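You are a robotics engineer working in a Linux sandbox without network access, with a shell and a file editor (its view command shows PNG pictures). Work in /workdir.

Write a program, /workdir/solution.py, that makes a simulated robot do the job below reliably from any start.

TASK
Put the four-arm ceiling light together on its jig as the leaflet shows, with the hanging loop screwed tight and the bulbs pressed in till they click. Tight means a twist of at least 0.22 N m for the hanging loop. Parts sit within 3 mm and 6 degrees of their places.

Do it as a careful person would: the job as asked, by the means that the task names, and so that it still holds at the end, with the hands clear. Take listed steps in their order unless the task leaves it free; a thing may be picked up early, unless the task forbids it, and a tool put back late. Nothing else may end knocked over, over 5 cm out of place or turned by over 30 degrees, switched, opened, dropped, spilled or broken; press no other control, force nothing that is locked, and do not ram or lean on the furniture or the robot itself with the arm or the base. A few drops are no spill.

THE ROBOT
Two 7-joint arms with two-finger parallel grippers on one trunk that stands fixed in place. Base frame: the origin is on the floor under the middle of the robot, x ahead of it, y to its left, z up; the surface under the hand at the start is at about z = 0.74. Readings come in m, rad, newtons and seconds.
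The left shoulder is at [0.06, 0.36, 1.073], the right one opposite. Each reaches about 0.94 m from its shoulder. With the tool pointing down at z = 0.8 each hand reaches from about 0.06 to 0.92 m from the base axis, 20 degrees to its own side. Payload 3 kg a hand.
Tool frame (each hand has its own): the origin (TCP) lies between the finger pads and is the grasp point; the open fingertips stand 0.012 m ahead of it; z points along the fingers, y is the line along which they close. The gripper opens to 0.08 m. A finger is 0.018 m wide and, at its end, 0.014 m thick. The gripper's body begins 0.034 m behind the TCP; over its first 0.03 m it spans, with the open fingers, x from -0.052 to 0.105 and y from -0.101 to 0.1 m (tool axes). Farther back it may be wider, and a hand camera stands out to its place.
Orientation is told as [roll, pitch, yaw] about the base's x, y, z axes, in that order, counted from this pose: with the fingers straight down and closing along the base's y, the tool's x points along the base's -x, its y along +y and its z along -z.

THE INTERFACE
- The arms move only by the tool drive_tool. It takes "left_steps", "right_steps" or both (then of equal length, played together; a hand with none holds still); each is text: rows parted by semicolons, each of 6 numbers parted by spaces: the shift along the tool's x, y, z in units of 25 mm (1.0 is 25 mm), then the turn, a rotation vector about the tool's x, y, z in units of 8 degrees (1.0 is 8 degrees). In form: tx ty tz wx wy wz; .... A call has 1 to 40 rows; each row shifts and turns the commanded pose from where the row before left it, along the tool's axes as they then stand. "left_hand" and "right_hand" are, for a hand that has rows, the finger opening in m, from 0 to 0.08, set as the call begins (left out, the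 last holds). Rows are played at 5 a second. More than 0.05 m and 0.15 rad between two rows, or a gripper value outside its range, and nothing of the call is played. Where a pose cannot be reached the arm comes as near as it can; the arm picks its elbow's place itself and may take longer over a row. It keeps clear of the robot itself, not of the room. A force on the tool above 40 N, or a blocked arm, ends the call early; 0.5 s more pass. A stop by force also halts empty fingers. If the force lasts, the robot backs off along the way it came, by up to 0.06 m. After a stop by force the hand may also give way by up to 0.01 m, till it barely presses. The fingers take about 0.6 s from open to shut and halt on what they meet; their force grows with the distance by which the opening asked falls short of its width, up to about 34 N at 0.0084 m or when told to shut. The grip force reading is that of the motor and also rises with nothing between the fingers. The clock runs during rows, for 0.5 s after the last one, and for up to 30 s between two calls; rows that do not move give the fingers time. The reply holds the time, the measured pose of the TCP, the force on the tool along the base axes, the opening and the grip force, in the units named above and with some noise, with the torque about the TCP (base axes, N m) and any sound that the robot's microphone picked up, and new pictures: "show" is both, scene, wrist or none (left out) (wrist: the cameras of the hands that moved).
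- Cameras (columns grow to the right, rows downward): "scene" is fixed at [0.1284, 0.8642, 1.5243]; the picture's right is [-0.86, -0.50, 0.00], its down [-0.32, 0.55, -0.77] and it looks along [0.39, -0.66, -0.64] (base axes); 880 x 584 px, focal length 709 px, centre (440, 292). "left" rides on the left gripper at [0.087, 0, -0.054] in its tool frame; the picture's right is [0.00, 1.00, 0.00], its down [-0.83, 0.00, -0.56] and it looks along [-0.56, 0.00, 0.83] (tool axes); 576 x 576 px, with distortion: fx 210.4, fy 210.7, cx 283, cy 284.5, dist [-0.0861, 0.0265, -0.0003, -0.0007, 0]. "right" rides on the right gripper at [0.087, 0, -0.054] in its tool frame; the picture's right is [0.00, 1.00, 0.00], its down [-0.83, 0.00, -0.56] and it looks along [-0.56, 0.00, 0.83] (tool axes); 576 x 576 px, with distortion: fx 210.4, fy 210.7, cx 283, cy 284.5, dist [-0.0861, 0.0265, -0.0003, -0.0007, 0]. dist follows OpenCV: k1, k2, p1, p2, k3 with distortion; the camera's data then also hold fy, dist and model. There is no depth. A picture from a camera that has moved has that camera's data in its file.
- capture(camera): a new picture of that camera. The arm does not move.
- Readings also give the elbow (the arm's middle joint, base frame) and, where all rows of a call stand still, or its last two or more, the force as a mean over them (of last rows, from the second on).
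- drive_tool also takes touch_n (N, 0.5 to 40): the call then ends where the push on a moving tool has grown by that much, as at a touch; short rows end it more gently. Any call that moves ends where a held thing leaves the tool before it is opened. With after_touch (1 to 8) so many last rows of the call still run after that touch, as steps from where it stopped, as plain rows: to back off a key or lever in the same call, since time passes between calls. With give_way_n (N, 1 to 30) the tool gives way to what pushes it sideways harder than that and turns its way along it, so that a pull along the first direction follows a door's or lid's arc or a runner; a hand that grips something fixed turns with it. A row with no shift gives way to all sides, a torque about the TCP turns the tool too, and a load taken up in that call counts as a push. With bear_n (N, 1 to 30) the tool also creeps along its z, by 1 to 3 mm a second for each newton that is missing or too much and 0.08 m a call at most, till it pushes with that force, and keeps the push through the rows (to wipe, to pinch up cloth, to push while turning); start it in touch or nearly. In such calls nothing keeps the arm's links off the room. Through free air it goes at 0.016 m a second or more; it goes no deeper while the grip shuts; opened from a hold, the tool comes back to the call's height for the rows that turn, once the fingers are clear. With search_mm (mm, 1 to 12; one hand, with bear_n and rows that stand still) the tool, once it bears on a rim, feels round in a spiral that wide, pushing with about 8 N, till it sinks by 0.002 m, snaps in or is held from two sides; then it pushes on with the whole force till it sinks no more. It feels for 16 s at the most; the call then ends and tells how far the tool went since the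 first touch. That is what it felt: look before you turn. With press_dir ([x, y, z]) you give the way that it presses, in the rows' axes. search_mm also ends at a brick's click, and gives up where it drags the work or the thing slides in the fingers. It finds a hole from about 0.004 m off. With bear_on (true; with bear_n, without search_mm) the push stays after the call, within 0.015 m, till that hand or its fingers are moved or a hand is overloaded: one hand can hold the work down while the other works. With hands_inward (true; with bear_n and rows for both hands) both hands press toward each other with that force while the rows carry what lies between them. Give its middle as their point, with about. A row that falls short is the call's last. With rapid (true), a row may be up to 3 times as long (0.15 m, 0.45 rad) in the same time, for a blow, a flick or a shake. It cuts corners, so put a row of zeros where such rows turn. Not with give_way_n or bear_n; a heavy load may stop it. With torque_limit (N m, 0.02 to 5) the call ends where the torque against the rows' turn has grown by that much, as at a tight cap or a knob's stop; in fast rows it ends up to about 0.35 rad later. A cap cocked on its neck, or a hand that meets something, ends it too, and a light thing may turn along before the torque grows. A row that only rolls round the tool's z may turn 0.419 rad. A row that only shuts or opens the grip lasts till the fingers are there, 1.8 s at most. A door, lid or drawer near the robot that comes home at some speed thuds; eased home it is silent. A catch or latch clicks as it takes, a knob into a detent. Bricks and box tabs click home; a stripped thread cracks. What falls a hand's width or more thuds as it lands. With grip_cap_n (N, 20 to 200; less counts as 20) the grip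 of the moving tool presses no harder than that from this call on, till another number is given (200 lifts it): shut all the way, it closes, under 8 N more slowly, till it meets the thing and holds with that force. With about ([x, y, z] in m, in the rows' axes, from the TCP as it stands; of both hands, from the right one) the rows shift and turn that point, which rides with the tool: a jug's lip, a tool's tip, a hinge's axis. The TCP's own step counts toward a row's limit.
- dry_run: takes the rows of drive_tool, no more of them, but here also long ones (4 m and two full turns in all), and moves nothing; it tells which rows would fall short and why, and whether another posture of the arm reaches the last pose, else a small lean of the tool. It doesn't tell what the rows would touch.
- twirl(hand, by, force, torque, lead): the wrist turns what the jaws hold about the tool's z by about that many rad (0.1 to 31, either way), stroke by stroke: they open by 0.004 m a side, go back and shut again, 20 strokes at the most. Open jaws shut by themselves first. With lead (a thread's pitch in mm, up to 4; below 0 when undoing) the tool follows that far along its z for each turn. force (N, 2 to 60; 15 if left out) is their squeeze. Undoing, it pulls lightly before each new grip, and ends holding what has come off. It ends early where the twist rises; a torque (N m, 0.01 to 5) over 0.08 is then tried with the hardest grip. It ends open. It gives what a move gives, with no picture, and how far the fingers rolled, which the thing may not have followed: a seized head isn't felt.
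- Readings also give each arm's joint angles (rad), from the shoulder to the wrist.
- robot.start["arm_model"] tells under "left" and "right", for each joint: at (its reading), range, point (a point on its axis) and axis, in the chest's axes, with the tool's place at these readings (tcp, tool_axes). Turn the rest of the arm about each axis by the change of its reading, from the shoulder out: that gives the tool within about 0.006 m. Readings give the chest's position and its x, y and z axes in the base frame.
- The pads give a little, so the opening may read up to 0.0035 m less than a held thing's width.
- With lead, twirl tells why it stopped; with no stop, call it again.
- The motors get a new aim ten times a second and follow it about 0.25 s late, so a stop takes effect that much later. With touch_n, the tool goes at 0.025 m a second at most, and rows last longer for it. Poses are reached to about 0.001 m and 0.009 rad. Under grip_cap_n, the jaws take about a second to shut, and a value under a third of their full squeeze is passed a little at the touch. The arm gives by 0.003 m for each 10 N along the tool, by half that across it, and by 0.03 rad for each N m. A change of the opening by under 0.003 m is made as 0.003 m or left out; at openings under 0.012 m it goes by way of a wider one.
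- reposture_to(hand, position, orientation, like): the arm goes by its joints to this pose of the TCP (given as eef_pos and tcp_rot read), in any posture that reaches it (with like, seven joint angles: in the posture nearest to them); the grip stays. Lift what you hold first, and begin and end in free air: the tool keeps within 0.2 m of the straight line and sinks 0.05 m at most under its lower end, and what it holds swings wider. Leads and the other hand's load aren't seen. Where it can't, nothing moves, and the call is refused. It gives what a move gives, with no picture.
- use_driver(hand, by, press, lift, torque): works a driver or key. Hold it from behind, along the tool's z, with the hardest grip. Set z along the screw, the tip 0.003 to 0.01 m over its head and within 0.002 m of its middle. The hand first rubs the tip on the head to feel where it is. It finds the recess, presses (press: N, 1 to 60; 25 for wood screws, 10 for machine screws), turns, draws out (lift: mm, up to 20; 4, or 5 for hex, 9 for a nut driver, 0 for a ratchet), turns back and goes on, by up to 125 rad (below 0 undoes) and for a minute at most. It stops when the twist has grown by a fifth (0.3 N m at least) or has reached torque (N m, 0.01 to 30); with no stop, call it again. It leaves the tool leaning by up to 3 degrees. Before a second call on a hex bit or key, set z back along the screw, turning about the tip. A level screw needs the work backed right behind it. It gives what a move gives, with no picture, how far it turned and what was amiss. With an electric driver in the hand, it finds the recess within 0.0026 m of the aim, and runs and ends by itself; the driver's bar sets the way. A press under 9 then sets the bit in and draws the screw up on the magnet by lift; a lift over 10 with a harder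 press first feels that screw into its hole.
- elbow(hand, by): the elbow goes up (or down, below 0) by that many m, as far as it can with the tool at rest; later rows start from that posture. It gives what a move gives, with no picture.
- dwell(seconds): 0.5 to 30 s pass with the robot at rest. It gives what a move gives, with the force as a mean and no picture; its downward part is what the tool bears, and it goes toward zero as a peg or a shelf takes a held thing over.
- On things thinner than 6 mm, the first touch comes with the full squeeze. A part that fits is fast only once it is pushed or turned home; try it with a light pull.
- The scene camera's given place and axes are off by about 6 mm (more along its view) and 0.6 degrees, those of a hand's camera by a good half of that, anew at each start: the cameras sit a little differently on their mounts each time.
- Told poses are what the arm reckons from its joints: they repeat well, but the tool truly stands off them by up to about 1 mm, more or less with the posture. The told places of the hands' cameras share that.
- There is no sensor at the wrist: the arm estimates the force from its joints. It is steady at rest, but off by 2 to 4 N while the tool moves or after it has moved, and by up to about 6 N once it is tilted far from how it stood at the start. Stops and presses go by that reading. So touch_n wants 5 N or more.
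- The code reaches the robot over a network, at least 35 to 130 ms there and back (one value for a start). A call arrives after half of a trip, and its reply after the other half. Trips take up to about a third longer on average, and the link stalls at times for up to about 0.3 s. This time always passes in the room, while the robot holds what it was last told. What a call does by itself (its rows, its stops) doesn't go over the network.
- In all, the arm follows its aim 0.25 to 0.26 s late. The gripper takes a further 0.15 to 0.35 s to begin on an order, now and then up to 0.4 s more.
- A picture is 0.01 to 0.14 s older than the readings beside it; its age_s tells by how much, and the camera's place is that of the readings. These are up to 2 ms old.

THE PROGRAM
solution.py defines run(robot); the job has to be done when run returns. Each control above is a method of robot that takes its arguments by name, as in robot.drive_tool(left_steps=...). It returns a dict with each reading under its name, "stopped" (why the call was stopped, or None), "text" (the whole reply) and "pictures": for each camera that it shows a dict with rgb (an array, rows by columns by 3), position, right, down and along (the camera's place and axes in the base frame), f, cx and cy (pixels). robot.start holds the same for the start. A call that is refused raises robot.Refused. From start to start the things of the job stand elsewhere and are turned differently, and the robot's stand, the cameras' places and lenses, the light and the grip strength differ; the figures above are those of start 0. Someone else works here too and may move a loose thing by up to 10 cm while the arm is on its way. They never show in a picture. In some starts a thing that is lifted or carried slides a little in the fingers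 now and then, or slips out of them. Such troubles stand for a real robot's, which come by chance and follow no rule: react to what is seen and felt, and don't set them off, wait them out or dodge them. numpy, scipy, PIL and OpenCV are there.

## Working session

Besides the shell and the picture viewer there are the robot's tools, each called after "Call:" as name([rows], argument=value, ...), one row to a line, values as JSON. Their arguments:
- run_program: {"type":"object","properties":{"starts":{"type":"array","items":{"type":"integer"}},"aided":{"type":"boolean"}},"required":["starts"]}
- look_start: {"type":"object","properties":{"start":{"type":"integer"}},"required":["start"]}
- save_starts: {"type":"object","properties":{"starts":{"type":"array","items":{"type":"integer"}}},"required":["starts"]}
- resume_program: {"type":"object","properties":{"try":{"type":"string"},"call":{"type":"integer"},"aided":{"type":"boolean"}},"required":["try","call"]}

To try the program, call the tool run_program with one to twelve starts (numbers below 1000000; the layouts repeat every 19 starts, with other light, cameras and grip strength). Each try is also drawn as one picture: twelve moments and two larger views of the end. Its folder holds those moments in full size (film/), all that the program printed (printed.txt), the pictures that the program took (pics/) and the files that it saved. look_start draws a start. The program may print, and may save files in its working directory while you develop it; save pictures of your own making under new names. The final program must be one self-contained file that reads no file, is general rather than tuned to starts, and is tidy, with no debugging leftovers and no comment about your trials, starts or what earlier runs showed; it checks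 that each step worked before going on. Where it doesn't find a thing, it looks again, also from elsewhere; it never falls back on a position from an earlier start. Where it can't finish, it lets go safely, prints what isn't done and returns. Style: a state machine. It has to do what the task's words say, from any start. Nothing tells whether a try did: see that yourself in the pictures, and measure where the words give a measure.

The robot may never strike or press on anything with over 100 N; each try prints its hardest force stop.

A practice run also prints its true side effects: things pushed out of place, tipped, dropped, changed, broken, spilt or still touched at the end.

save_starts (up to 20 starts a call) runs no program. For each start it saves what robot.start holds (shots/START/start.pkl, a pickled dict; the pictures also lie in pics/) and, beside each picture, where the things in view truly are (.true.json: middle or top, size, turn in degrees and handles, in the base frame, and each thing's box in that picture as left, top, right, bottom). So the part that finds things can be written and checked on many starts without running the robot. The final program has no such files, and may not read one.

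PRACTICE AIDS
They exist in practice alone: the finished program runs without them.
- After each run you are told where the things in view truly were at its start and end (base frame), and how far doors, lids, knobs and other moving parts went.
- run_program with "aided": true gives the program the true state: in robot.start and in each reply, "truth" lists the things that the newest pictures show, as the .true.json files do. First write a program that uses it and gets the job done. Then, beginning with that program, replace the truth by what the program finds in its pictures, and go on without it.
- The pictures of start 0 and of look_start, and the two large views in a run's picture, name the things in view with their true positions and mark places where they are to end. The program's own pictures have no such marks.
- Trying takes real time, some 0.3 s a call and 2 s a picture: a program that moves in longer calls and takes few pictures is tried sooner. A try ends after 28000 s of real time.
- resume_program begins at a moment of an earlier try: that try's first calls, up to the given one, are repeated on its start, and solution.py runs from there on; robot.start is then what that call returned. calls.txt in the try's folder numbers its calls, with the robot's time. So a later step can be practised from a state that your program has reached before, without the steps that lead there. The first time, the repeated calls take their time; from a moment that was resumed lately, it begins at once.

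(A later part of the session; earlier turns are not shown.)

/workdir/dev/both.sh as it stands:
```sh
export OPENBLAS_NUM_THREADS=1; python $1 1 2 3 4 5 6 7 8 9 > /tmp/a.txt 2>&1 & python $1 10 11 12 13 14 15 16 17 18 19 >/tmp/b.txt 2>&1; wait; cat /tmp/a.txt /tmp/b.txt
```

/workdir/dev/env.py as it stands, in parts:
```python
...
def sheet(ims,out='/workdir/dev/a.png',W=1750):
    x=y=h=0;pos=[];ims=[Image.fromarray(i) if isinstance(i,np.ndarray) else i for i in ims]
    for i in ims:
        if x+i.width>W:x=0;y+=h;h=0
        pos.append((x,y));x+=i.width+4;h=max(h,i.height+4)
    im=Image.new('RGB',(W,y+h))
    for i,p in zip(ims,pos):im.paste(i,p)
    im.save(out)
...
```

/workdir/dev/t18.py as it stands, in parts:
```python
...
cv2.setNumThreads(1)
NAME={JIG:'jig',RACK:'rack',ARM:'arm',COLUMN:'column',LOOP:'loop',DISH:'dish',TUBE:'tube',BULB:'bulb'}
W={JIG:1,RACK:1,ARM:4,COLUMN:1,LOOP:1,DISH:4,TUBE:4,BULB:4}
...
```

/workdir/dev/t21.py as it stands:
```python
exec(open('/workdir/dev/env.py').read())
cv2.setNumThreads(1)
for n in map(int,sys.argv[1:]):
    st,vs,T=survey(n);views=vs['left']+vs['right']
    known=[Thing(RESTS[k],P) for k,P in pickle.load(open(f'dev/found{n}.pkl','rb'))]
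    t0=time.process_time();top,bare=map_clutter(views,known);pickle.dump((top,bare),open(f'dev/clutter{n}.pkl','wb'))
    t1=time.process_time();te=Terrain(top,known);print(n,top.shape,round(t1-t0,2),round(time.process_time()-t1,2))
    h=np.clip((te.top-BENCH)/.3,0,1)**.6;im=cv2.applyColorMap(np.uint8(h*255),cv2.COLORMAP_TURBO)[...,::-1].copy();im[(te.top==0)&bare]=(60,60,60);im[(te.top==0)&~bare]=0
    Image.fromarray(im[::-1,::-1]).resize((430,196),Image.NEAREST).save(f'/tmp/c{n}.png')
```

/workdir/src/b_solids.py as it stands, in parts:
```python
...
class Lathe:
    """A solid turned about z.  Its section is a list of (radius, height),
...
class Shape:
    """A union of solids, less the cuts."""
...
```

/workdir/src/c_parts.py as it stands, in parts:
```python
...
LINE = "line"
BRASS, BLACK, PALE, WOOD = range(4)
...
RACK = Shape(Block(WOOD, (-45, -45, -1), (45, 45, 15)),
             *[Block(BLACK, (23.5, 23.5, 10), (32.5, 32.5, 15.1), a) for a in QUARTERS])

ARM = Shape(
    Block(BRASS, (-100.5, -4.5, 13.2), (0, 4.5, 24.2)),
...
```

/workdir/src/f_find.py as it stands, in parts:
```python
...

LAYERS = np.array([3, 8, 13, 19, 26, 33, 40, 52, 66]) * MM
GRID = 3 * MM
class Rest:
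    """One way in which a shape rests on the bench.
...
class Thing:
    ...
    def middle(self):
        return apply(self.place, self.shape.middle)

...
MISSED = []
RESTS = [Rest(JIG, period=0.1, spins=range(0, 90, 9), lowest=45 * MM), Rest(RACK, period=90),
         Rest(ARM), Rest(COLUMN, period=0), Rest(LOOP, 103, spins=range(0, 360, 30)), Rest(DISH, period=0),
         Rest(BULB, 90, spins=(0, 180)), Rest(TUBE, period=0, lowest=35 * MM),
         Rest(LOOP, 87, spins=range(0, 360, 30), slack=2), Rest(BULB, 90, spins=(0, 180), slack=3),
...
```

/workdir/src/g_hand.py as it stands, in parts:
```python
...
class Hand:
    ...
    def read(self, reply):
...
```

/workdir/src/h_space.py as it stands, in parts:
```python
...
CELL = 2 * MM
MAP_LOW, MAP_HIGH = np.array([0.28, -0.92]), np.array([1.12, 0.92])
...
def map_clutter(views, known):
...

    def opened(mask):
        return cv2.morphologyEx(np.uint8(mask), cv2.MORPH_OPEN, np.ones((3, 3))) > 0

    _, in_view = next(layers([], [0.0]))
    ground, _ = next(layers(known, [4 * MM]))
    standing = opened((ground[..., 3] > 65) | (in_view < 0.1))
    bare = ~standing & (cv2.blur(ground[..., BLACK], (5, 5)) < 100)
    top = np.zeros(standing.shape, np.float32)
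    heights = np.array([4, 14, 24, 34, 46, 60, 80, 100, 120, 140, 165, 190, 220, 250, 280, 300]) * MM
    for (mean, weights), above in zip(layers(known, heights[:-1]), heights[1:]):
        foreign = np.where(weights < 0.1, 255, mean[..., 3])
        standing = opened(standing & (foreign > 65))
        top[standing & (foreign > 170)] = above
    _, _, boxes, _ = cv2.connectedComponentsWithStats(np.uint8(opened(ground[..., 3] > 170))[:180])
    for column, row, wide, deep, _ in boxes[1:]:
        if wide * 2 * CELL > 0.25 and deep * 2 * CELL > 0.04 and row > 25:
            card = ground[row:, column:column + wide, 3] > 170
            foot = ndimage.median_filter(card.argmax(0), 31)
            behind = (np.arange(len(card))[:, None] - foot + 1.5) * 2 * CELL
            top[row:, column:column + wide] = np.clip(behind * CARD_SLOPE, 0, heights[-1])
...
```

View /workdir/dev/a.png

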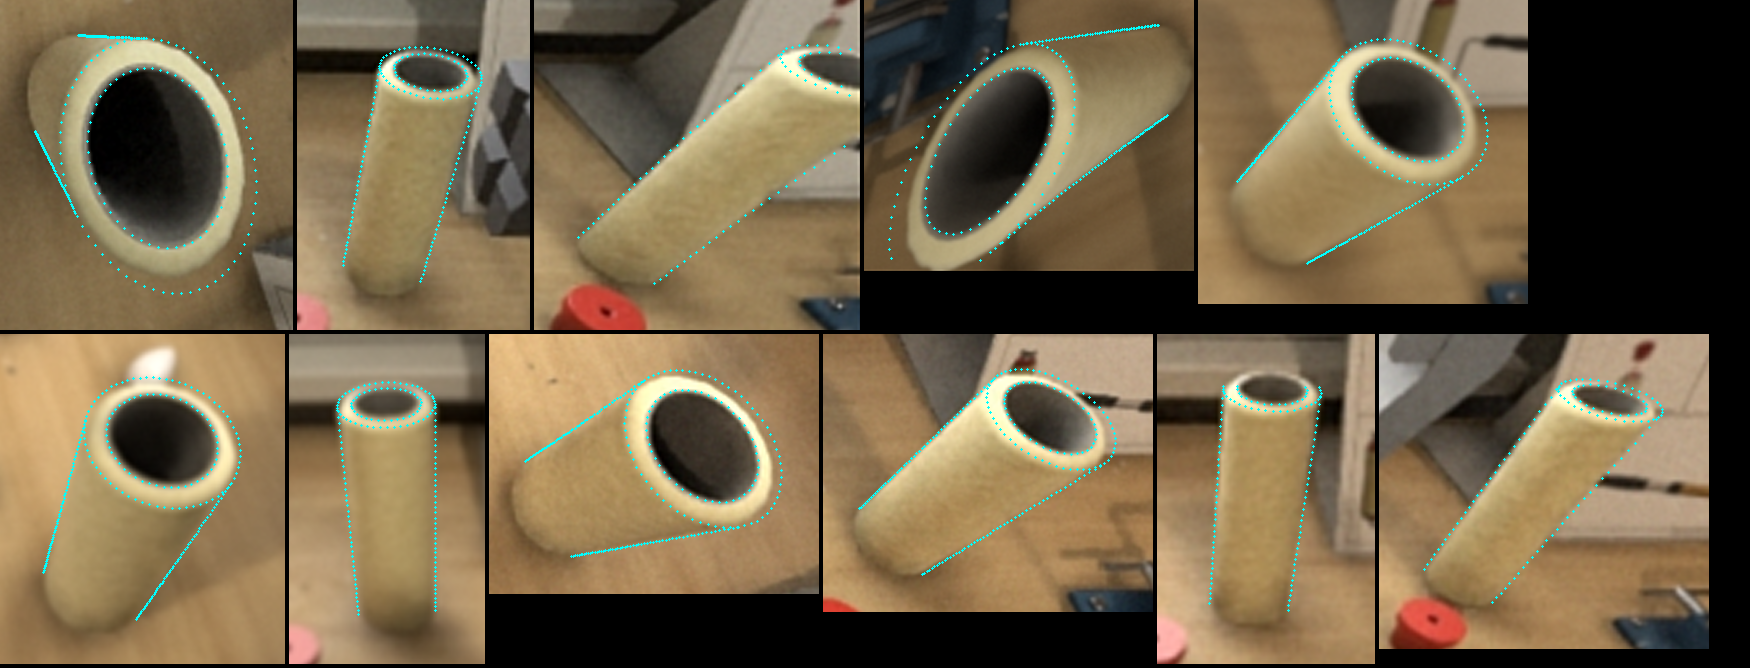

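```bash
cd /workdir; python - <<'EOF'
s=open('src/c_parts.py').read()
s=s.replace('ARM = Shape(','''SLEEVE = Shape(Lathe(WOOD, (19, 0), (28, 0), (28, 144), (25, 150), (20, 150, LINE), (19, 149)),
               Lathe(BLACK, (0, 0), (19.5, 0), (19.5, 149), (0, 149)))

ARM = Shape(''')
open('src/c_parts.py','w').write(s)
s=open('src/f_find.py').read()
s=s.replace('40, 52, 66]','40, 52, 66, 146]')
s=s.replace("Rest(RACK, period=90),\n","Rest(RACK, period=90),\n         Rest(SLEEVE, period=0, lowest=0.1),\n")
open('src/f_find.py','w').write(s)
s=open('src/h_space.py').read()
s=s.replace("standing = opened(standing & (foreign > 65))","standing = opened(standing & (foreign > 100))")
s=s.replace('''    top = np.zeros(standing.shape, np.float32)
''','''    across = MAP_LOW[1] + np.arange(bare.shape[1]) * 2 * CELL
    bare &= (across < max(thing.middle[1] for thing in known)) & (across > min(thing.middle[1] for thing in known))
    top = np.zeros(standing.shape, np.float32)
''')
open('src/h_space.py','w').write(s)
EOF
sed -i "s/RACK:'rack',/RACK:'rack',SLEEVE:'sleeve',/; s/RACK:1,/RACK:1,SLEEVE:1,/" dev/t18.py; bash dev/both.sh dev/t18.py | grep -v tilted | cut -c1-150; bash dev/both.sh dev/t21.py | tail -1; python - <<'EOF'
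exec(open('/workdir/dev/env.py').read())
sheet([Image.open(f'/tmp/c{n}.png') for n in range(1,20)])
EOF
```

```text
1 cpu 25.7 missing {} misses 0 lowest ('sleeve', 0.59, 0.73) ('bulb', 0.6, 0.83) best miss
2 cpu 23.8 missing {} misses 0 lowest ('dish', 0.56, 0.88) ('sleeve', 0.61, 0.73) best miss
3 cpu 31.7 missing {'sleeve': 1} misses 11 lowest ('dish', 0.51, 0.85) ('dish', 0.54, 0.86) best miss ('sleeve', 0.17, array([ 986., -315.]))
4 cpu 22.6 missing {} misses 0 lowest ('loop', 0.5, 0.72) ('jig', 0.57, 0.55) best miss
5 cpu 29.5 missing {'sleeve': 1} misses 11 lowest ('loop', 0.59, 0.73) ('tube', 0.6, 0.83) best miss ('sleeve', 0.21, array([930.,  39.]))
6 cpu 15.7 missing {} misses 0 lowest ('dish', 0.47, 0.82) ('tube', 0.48, 0.83) best miss
7 cpu 20.8 missing {} misses 0 lowest ('dish', 0.56, 0.9) ('jig', 0.6, 0.62) best miss
8 cpu 20.3 missing {} misses 0 lowest ('dish', 0.58, 0.87) ('dish', 0.59, 0.88) best miss
9 cpu 23.1 missing {} misses 0 lowest ('dish', 0.5, 0.84) ('dish', 0.5, 0.87) best miss
10 cpu 22.9 missing {'sleeve': 1} misses 10 lowest ('loop', 0.52, 0.56) ('dish', 0.59, 0.9) best miss ('sleeve', 0.2, array([490., 681.]))
11 cpu 36.3 missing {} misses 10 lowest ('tube', 0.45, 0.82) ('tube', 0.45, 0.79) best miss ('loop', 0.33, array([676.,  41.]))
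12 cpu 23.7 missing {} misses 0 lowest ('loop', 0.61, 0.7) ('dish', 0.62, 0.86) best miss
13 cpu 22.2 missing {} misses 0 lowest ('loop', 0.47, 0.67) ('arm', 0.55, 0.61) best miss
14 cpu 25.5 missing {} misses 0 lowest ('sleeve', 0.49, 0.7) ('jig', 0.51, 0.62) best miss
15 cpu 20.0 missing {} misses 1 lowest ('tube', 0.45, 0.8) ('tube', 0.49, 0.85) best miss ('rack', 0.22, array([ 728., -642.]))
16 cpu 17.5 missing {} misses 0 lowest ('jig', 0.52, 0.61) ('loop', 0.55, 0.82) best miss
17 cpu 18.2 missing {} misses 0 lowest ('dish', 0.57, 0.86) ('sleeve', 0.6, 0.75) best miss
18 cpu 23.8 missing {} misses 1 lowest ('dish', 0.55, 0.85) ('dish', 0.59, 0.88) best miss ('jig', 0.13, array([841., 400.]))
19 cpu 20.6 missing {} misses 0 lowest ('dish', 0.57, 0.9) ('jig', 0.62, 0.61) best miss
19 (420, 920) 1.77 0.03
```

View /workdir/dev/a.png

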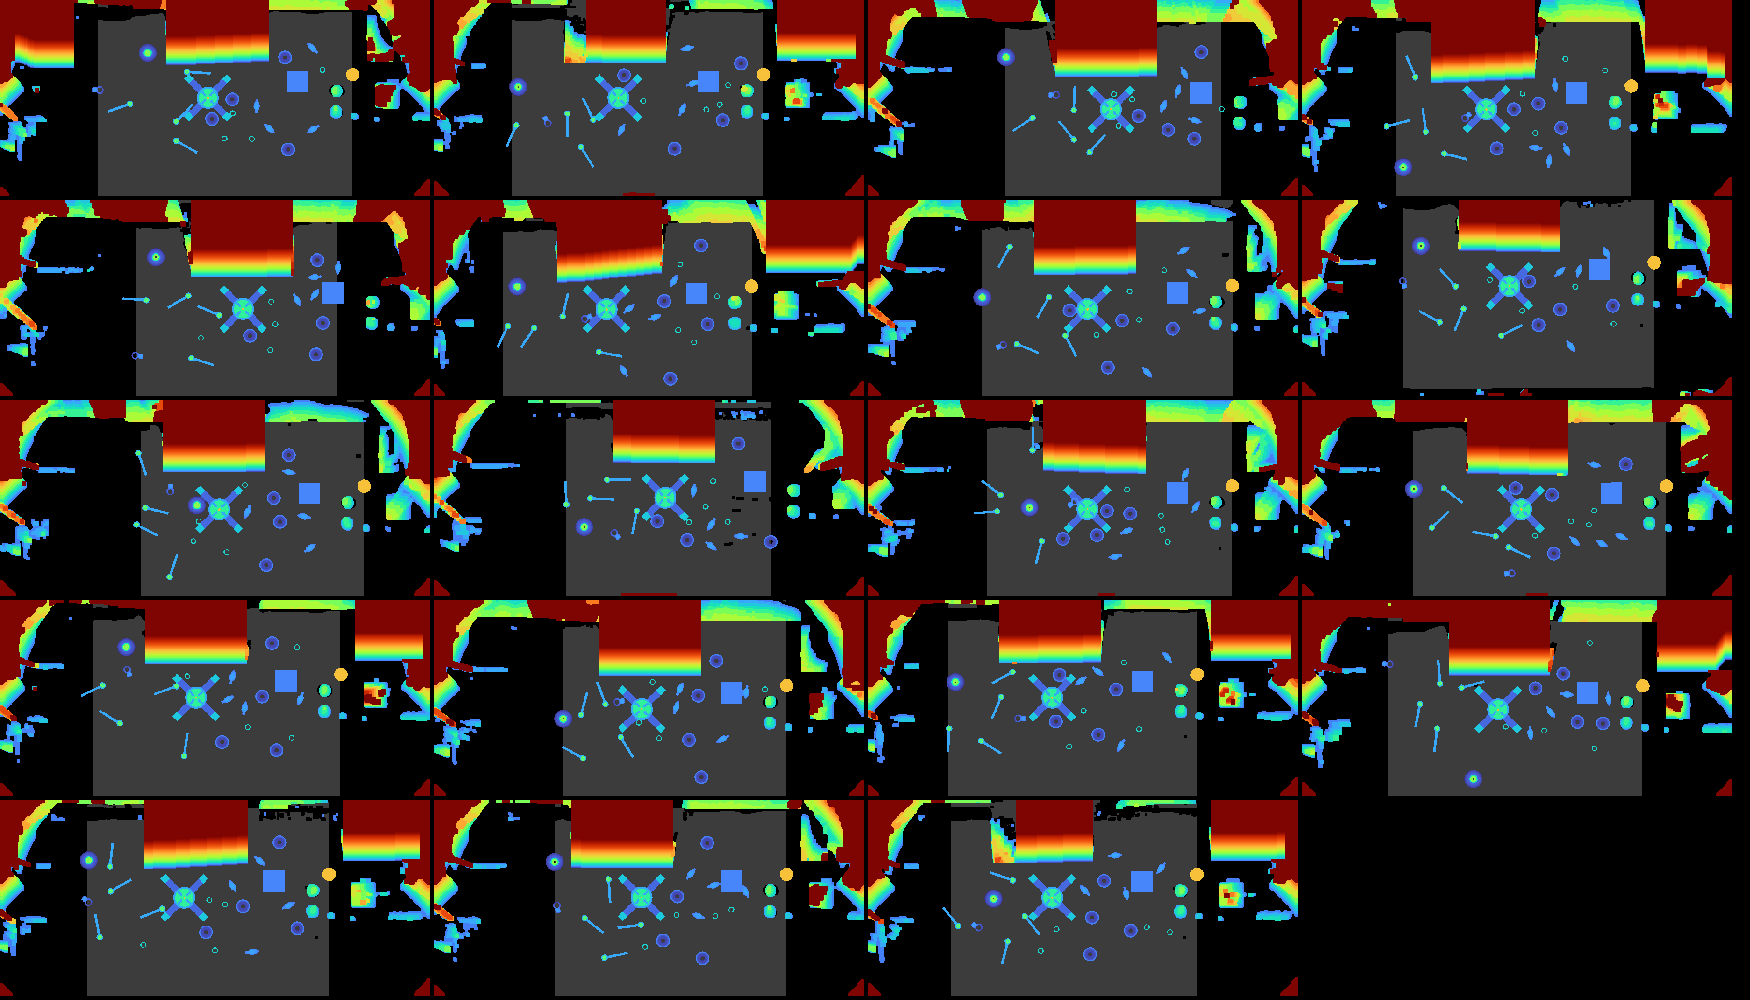

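```bash
cd /workdir; wc -l src/*.py; cat src/a_head.py src/b_solids.py src/c_parts.py
```

```text
   92 src/a_head.py
  176 src/b_solids.py
   63 src/c_parts.py
  190 src/d_view.py
  114 src/e_fit.py
  189 src/f_find.py
  115 src/g_hand.py
  172 src/h_space.py
  151 src/i_plan.py
 1262 total
"""Puts the four-arm ceiling light together on its jig.

Order of the leaflet: arms, column, hanging loop, dishes, candle tubes, bulbs.

The hand cameras are calibrated on the grain of the bench.  Parts are found by
their colour and then measured by fitting their outlines to the pictures, on
the bench and again in the fingers.  Every grasp and move is checked against
what was seen.  A state machine at the end of this file runs the job.

Lengths are in metres, except in the drawings of the parts (millimetres).
A pose is a 4 x 4 matrix in the base frame.
"""
import functools
import math

import cv2
import numpy as np
from scipy import ndimage
from scipy.optimize import least_squares
from scipy.spatial import cKDTree
from scipy.spatial.transform import Rotation

MM = 0.001
DEG = math.pi / 180
BENCH = 0.74
X, Y, Z = np.eye(3)
SIDES = ("left", "right")


# ---------------------------------------------------------------- geometry

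def unit(v):
    return v / np.maximum(np.linalg.norm(v, axis=-1, keepdims=True), 1e-12)


def turn(vector):
    """Rotation matrix of a rotation vector."""
    return cv2.Rodrigues(np.asarray(vector, float))[0]


def turn_vector(rotation):
    return Rotation.from_matrix(rotation).as_rotvec()


def pose(position=(0, 0, 0), rotation=np.eye(3)):
    matrix = np.eye(4)
    matrix[:3, :3] = rotation
    matrix[:3, 3] = position
    return matrix


def inverse(matrix):
    back = matrix[:3, :3].T
    return pose(-back @ matrix[:3, 3], back)


def apply(matrix, points):
    return points @ matrix[:3, :3].T + matrix[:3, 3]


def shifted(matrix, by):
    return pose(matrix[:3, 3] + by, matrix[:3, :3])


def turned_about(matrix, vector, pivot):
    rotation = turn(vector)
    return pose(pivot + rotation @ (matrix[:3, 3] - pivot), rotation @ matrix[:3, :3])


def angle_between(a, b):
    return math.atan2(np.linalg.norm(np.cross(a, b)), np.dot(a, b))


def turn_onto(a, b):
    """The shortest rotation vector that takes direction a to direction b."""
    return unit(np.cross(a, b)) * angle_between(a, b)


def wrap(angle):
    return (angle + math.pi) % (2 * math.pi) - math.pi


def heading(v):
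    return math.atan2(v[1], v[0])


def level(angle):
    return np.array([math.cos(angle), math.sin(angle), 0.0])


def tool_rotation(yaw=0.0, pitch=0.0, roll=0.0):
    return turn(Z * yaw) @ turn(Y * pitch) @ turn(X * roll) @ np.diag([-1.0, 1.0, -1.0])


# ------------------------------------------------------------------ solids

class Lathe:
    """A solid turned about z.  Its section is a list of (radius, height),
    counter-clockwise; a third entry marks a corner that shows as a line."""

    CELL = 0.2 * MM

    def __init__(self, colour, *section):
        self.colour = colour
        self.section = np.array([p[:2] for p in section]) * MM
        self.lines = self.section[[len(p) > 2 for p in section]]
        self.corner = np.array([0.0, self.section[:, 1].min() - 10 * MM])
        self.size = np.ceil((self.section.max(0) + 10 * MM - self.corner) / self.CELL).astype(int)
        grid = np.stack(np.meshgrid(*map(np.arange, self.size), indexing="ij"), -1)
        grid = (grid + 0.5) * self.CELL + self.corner
        near = np.full(self.size, np.inf)
        inside = np.zeros(self.size, bool)
        for a, b in self.segments():
            along = np.clip((grid - a) @ (b - a) / np.dot(b - a, b - a), 0, 1)
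            near = np.minimum(near, np.linalg.norm(grid - a - along[..., None] * (b - a), axis=-1))
            if a[1] != b[1]:
                crossing = a[0] + (grid[..., 1] - a[1]) * (b[0] - a[0]) / (b[1] - a[1])
                inside ^= ((a[1] > grid[..., 1]) != (b[1] > grid[..., 1])) & (grid[..., 0] < crossing)
        self.table = np.where(inside, -near, near)

    def segments(self):
        pairs = zip(self.section, np.roll(self.section, -1, 0))
        return [(a, b) for a, b in pairs if a[0] > 0 or b[0] > 0]

    def distance(self, p):
        r = np.hypot(p[..., 0], p[..., 1]) / self.CELL
        z = (p[..., 2] - self.corner[1]) / self.CELL
        i, j = np.minimum(r, self.size[0] - 1), np.clip(z, 0, self.size[1] - 1)
        return self.table[i.astype(int), j.astype(int)] + np.hypot(r - i, z - j) * self.CELL

    def surface(self, step):
        rings = [circle(*p, step)[0] for a, b in self.segments() for p in spaced(a, b, step)]
        return np.vstack(rings)

    def edges(self, eye, step):
        found = [circle(r, z, step) for r, z in self.lines]
        reach, bearing = max(math.hypot(eye[0], eye[1]), 1e-6), heading(eye)
        for a, b in self.segments():
            out, up = unit(np.array([b[1] - a[1], a[0] - b[0]]))
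            cosine = (a[0] - up * (eye[2] - a[1]) / out) / reach if out > 0.2 else 2
            if abs(cosine) < 1:
                for side in (-1, 1):
                    radial = level(bearing + side * math.acos(cosine))
                    found.append(line(a[0] * radial + a[1] * Z, b[0] * radial + b[1] * Z, step))
        return found


class Block:
    """A box between two corners, turned about z by yaw."""

    def __init__(self, colour, low, high, yaw=0.0):
        self.colour = colour
        self.rotation = turn(Z * yaw)
        self.middle = (np.array(low) + high) / 2 * MM
        self.half = (np.array(high) - low) / 2 * MM

    def distance(self, p):
        q = np.abs(p @ self.rotation - self.middle) - self.half
        return np.linalg.norm(np.maximum(q, 0), axis=-1) + np.minimum(q.max(-1), 0)

    def surface(self, step):
        ticks = [np.linspace(-1, 1, math.ceil(2 * h / step) + 1) for h in self.half]
        grid = np.stack(np.meshgrid(*ticks), -1).reshape(-1, 3)
        return (grid[np.abs(grid).max(1) == 1] * self.half + self.middle) @ self.rotation.T

    def edges(self, eye, step):
        found = []
        for axis in range(3):
            for signs in ((1, 1), (1, -1), (-1, 1), (-1, -1)):
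                ends = [np.insert(signs, axis, s) * self.half + self.middle for s in (-1, 1)]
                found.append(line(*(np.array(ends) @ self.rotation.T), step))
        return found


class Ring:
    """A round wire ring that stands in the x-z plane."""

    def __init__(self, colour, height, radius, wire):
        self.colour = colour
        self.middle, self.radius, self.wire = Z * height * MM, radius * MM, wire * MM

    def distance(self, p):
        q = p - self.middle
        return np.hypot(np.hypot(q[..., 0], q[..., 2]) - self.radius, q[..., 1]) - self.wire

    def spokes(self, step):
        return circle(self.radius, 0, step)[0][:, [0, 2, 1]] / self.radius

    def surface(self, step):
        out = self.spokes(step)
        return np.vstack([self.middle + out * (self.radius + self.wire * math.cos(a))
                          + Y * self.wire * math.sin(a) for a in np.arange(6) * math.pi / 3])

    def edges(self, eye, step):
        out = self.spokes(step)
        core = self.middle + out * self.radius
        radial, axial = ((eye - core) * out).sum(1), eye[1]
        spread = np.arccos(np.clip(self.wire / np.hypot(radial, axial), -1, 1))
        found = []
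        for side in (-1, 1):
            angle = (np.arctan2(axial, radial) + side * spread)[:, None]
            normal = out * np.cos(angle) + Y * np.sin(angle)
            points = core + normal * self.wire
            found.append((points, unit(np.cross(normal, eye - points))))
        return found


def spaced(a, b, step):
    count = max(1, round(np.linalg.norm(b - a) / step))
    return a + ((np.arange(count) + 0.5) / count)[:, None] * (b - a)


def line(a, b, step):
    points = spaced(a, b, step)
    return points, np.tile(unit(b - a), (len(points), 1))


def circle(radius, height, step):
    count = max(8, round(2 * math.pi * radius / step))
    a = np.arange(count) * 2 * math.pi / count
    return (np.c_[radius * np.cos(a), radius * np.sin(a), np.full(count, height)],
            np.c_[-np.sin(a), np.cos(a), np.zeros(count)])


class Shape:
    """A union of solids, less the cuts."""

    def __init__(self, *solids, cuts=()):
        self.solids, self.cuts = solids, cuts
        patches = [solid.surface(3 * MM) for solid in solids]
        colours = np.concatenate([[s.colour] * len(p) for s, p in zip(solids, patches)])
        points = np.vstack(patches)
        outer = np.abs(self.distance(points)) < 0.3 * MM
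        self.points, self.colours = points[outer], colours[outer]
        self.middle = (self.points.min(0) + self.points.max(0)) / 2
        self.radius = np.linalg.norm(self.points - self.middle, axis=1).max() + MM

    def distance(self, p):
        near = np.min([solid.distance(p) for solid in self.solids], 0)
        for cut in self.cuts:
            near = np.maximum(near, -cut.distance(p))
        return near

    def hides(self, points, eye, margin=-0.25 * MM):
        """Which of the points this shape hides from the eye (all in its own frame)."""
        ray = unit(eye - points)
        closest = ((self.middle - points) * ray).sum(1)
        miss = np.linalg.norm(points + closest[:, None] * ray - self.middle, axis=1)
        half = np.sqrt(np.maximum((self.radius + margin) ** 2 - miss ** 2, 0))
        gone = np.maximum(closest - half, 0.5 * MM)
        end = np.minimum(closest + half, np.linalg.norm(eye - points, axis=1))
        hidden = np.zeros(len(points), bool)
        going = np.flatnonzero(gone < end)
        while len(going):
            clear = self.distance(points[going] + gone[going, None] * ray[going]) - margin
            hidden[going] = clear < 0
            gone[going] += np.maximum(clear, 1.2 * MM)
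            going = going[(clear >= 0) & (gone[going] < end[going])]
        return hidden

    def outline(self, eye, step):
        """Points and directions of the lines that an eye sees of the shape."""
        found = [e for solid in (*self.solids, *self.cuts) for e in solid.edges(eye, step)]
        points, tangents = (np.vstack(column) for column in zip(*found))
        outer = np.abs(self.distance(points)) < 0.2 * MM
        points, tangents = points[outer], tangents[outer]
        seen = ~self.hides(points, eye)
        return points[seen], tangents[seen]


# --------------------------------------------------- drawings of the parts

LINE = "line"
BRASS, BLACK, PALE, WOOD = range(4)
QUARTERS = [k * math.pi / 2 for k in range(4)]

JIG = Shape(
    Lathe(BRASS, (0, 25), (38, 25), (38, 58.8, LINE), (3.9, 58.8), (3.9, 155.2, LINE), (0, 155.2)),
    Lathe(WOOD, (0, 0), (46, 0), (46, 25, LINE), (0, 25)),
    *[Block(WOOD, (101, -14, -1), (129, 14, 35), a) for a in QUARTERS],
    *[Block(WOOD, (0, -14, -1), (105, 14, 9), a) for a in QUARTERS],
    cuts=[Block(BRASS, (13.9, -5.1, 48), (38, 5.1, 58.8), a) for a in QUARTERS]
    + [Block(BRASS, (14.2, -4.8, 48.3), (40, 4.8, 60), a) for a in QUARTERS])

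RACK = Shape(Block(WOOD, (-45, -45, -1), (45, 45, 15)),
             *[Block(BLACK, (23.5, 23.5, 10), (32.5, 32.5, 15.1), a) for a in QUARTERS])

SLEEVE = Shape(Lathe(WOOD, (19, 0), (28, 0), (28, 144), (25, 150), (20, 150, LINE), (19, 149)),
               Lathe(BLACK, (0, 0), (19.5, 0), (19.5, 149), (0, 149)))

ARM = Shape(
    Block(BRASS, (-100.5, -4.5, 13.2), (0, 4.5, 24.2)),
    Block(BRASS, (-100.5, -4.5, 0), (-88.6, 4.5, 14)),
    Lathe(BRASS, (0, 0), (10.7, 0, LINE), (6, 6), (8.8, 10), (8.8, 23), (12.9, 26), (12.9, 29, LINE), (0, 29)),
    Lathe(BLACK, (0, 28), (8.45, 28), (8.45, 73.8), (7.3, 75), (6.1, 75, LINE), (5.4, 73.5), (5.4, 63), (0, 63)))

COLUMN = Shape(
    Lathe(BRASS, (4.4, 0), (38, 0), (38, 3, LINE), (14, 11), (8.5, 16), (11.5, 20), (15.8, 32), (16.8, 42),
          (12.5, 56), (8.2, 70), (12, 79), (12, 85, LINE), (4.4, 85, LINE)))

LOOP = Shape(
    Lathe(BRASS, (0, 12), (4.3, 12), (4.3, 0, LINE), (10.45, 0, LINE), (10.45, 13, LINE), (6.5, 18.8), (0, 18.8)),
    Ring(BRASS, 31.7, 13.5, 2.6))

DISH = Shape(
    Lathe(PALE, (9.15, 0, LINE), (18, 0), (28.7, 6), (28.7, 14.3, LINE), (26, 14.3, LINE), (25.5, 8), (17, 4),
          (9.15, 4, LINE)))

TUBE = Shape(Lathe(PALE, (9.4, 0, LINE), (11.75, 0, LINE), (11.75, 41.2, LINE), (9.4, 41.2, LINE)))

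BULB = Shape(
    Lathe(PALE, (0, 0), (4.7, 0, LINE), (4.7, 13.5), (0, 13.5)),
    Lathe(PALE, (0, 12.5), (5.4, 12.5), (10.3, 17.5), (12.4, 24), (12.3, 31), (9.7, 43), (5.7, 52), (1.7, 58),
          (0, 58.5)))

SOCKET_RADIUS = 115 * MM    # from the rod to a socket of the finished light
POST_TOP = 35 * MM          # heights on the jig, over the bench
HUB_TOP = 59 * MM
ROD_TIP = 155 * MM
CUP_TOP = 29 * MM           # heights on an arm, over its foot
SOCKET_TOP = 75 * MM


FINGER = np.array([(12, 9, 0, 14.3), (-6, 9, 0, 14.5), (-7, 9, 7, 15), (-22, 10.3, 14, 26), (-35, 10.5, 13, 26.5)]) * MM


def finger_sections(opening):
    """Corners of the cross-sections of both fingers, tip first, in the tool frame."""
    return np.array([[[(front * half, side * (opening / 2 + y), z)
                       for front, y in ((1, inner), (1, outer), (-1, outer), (-1, inner))]
                      for z, half, inner, outer in FINGER] for side in (-1, 1)])
```

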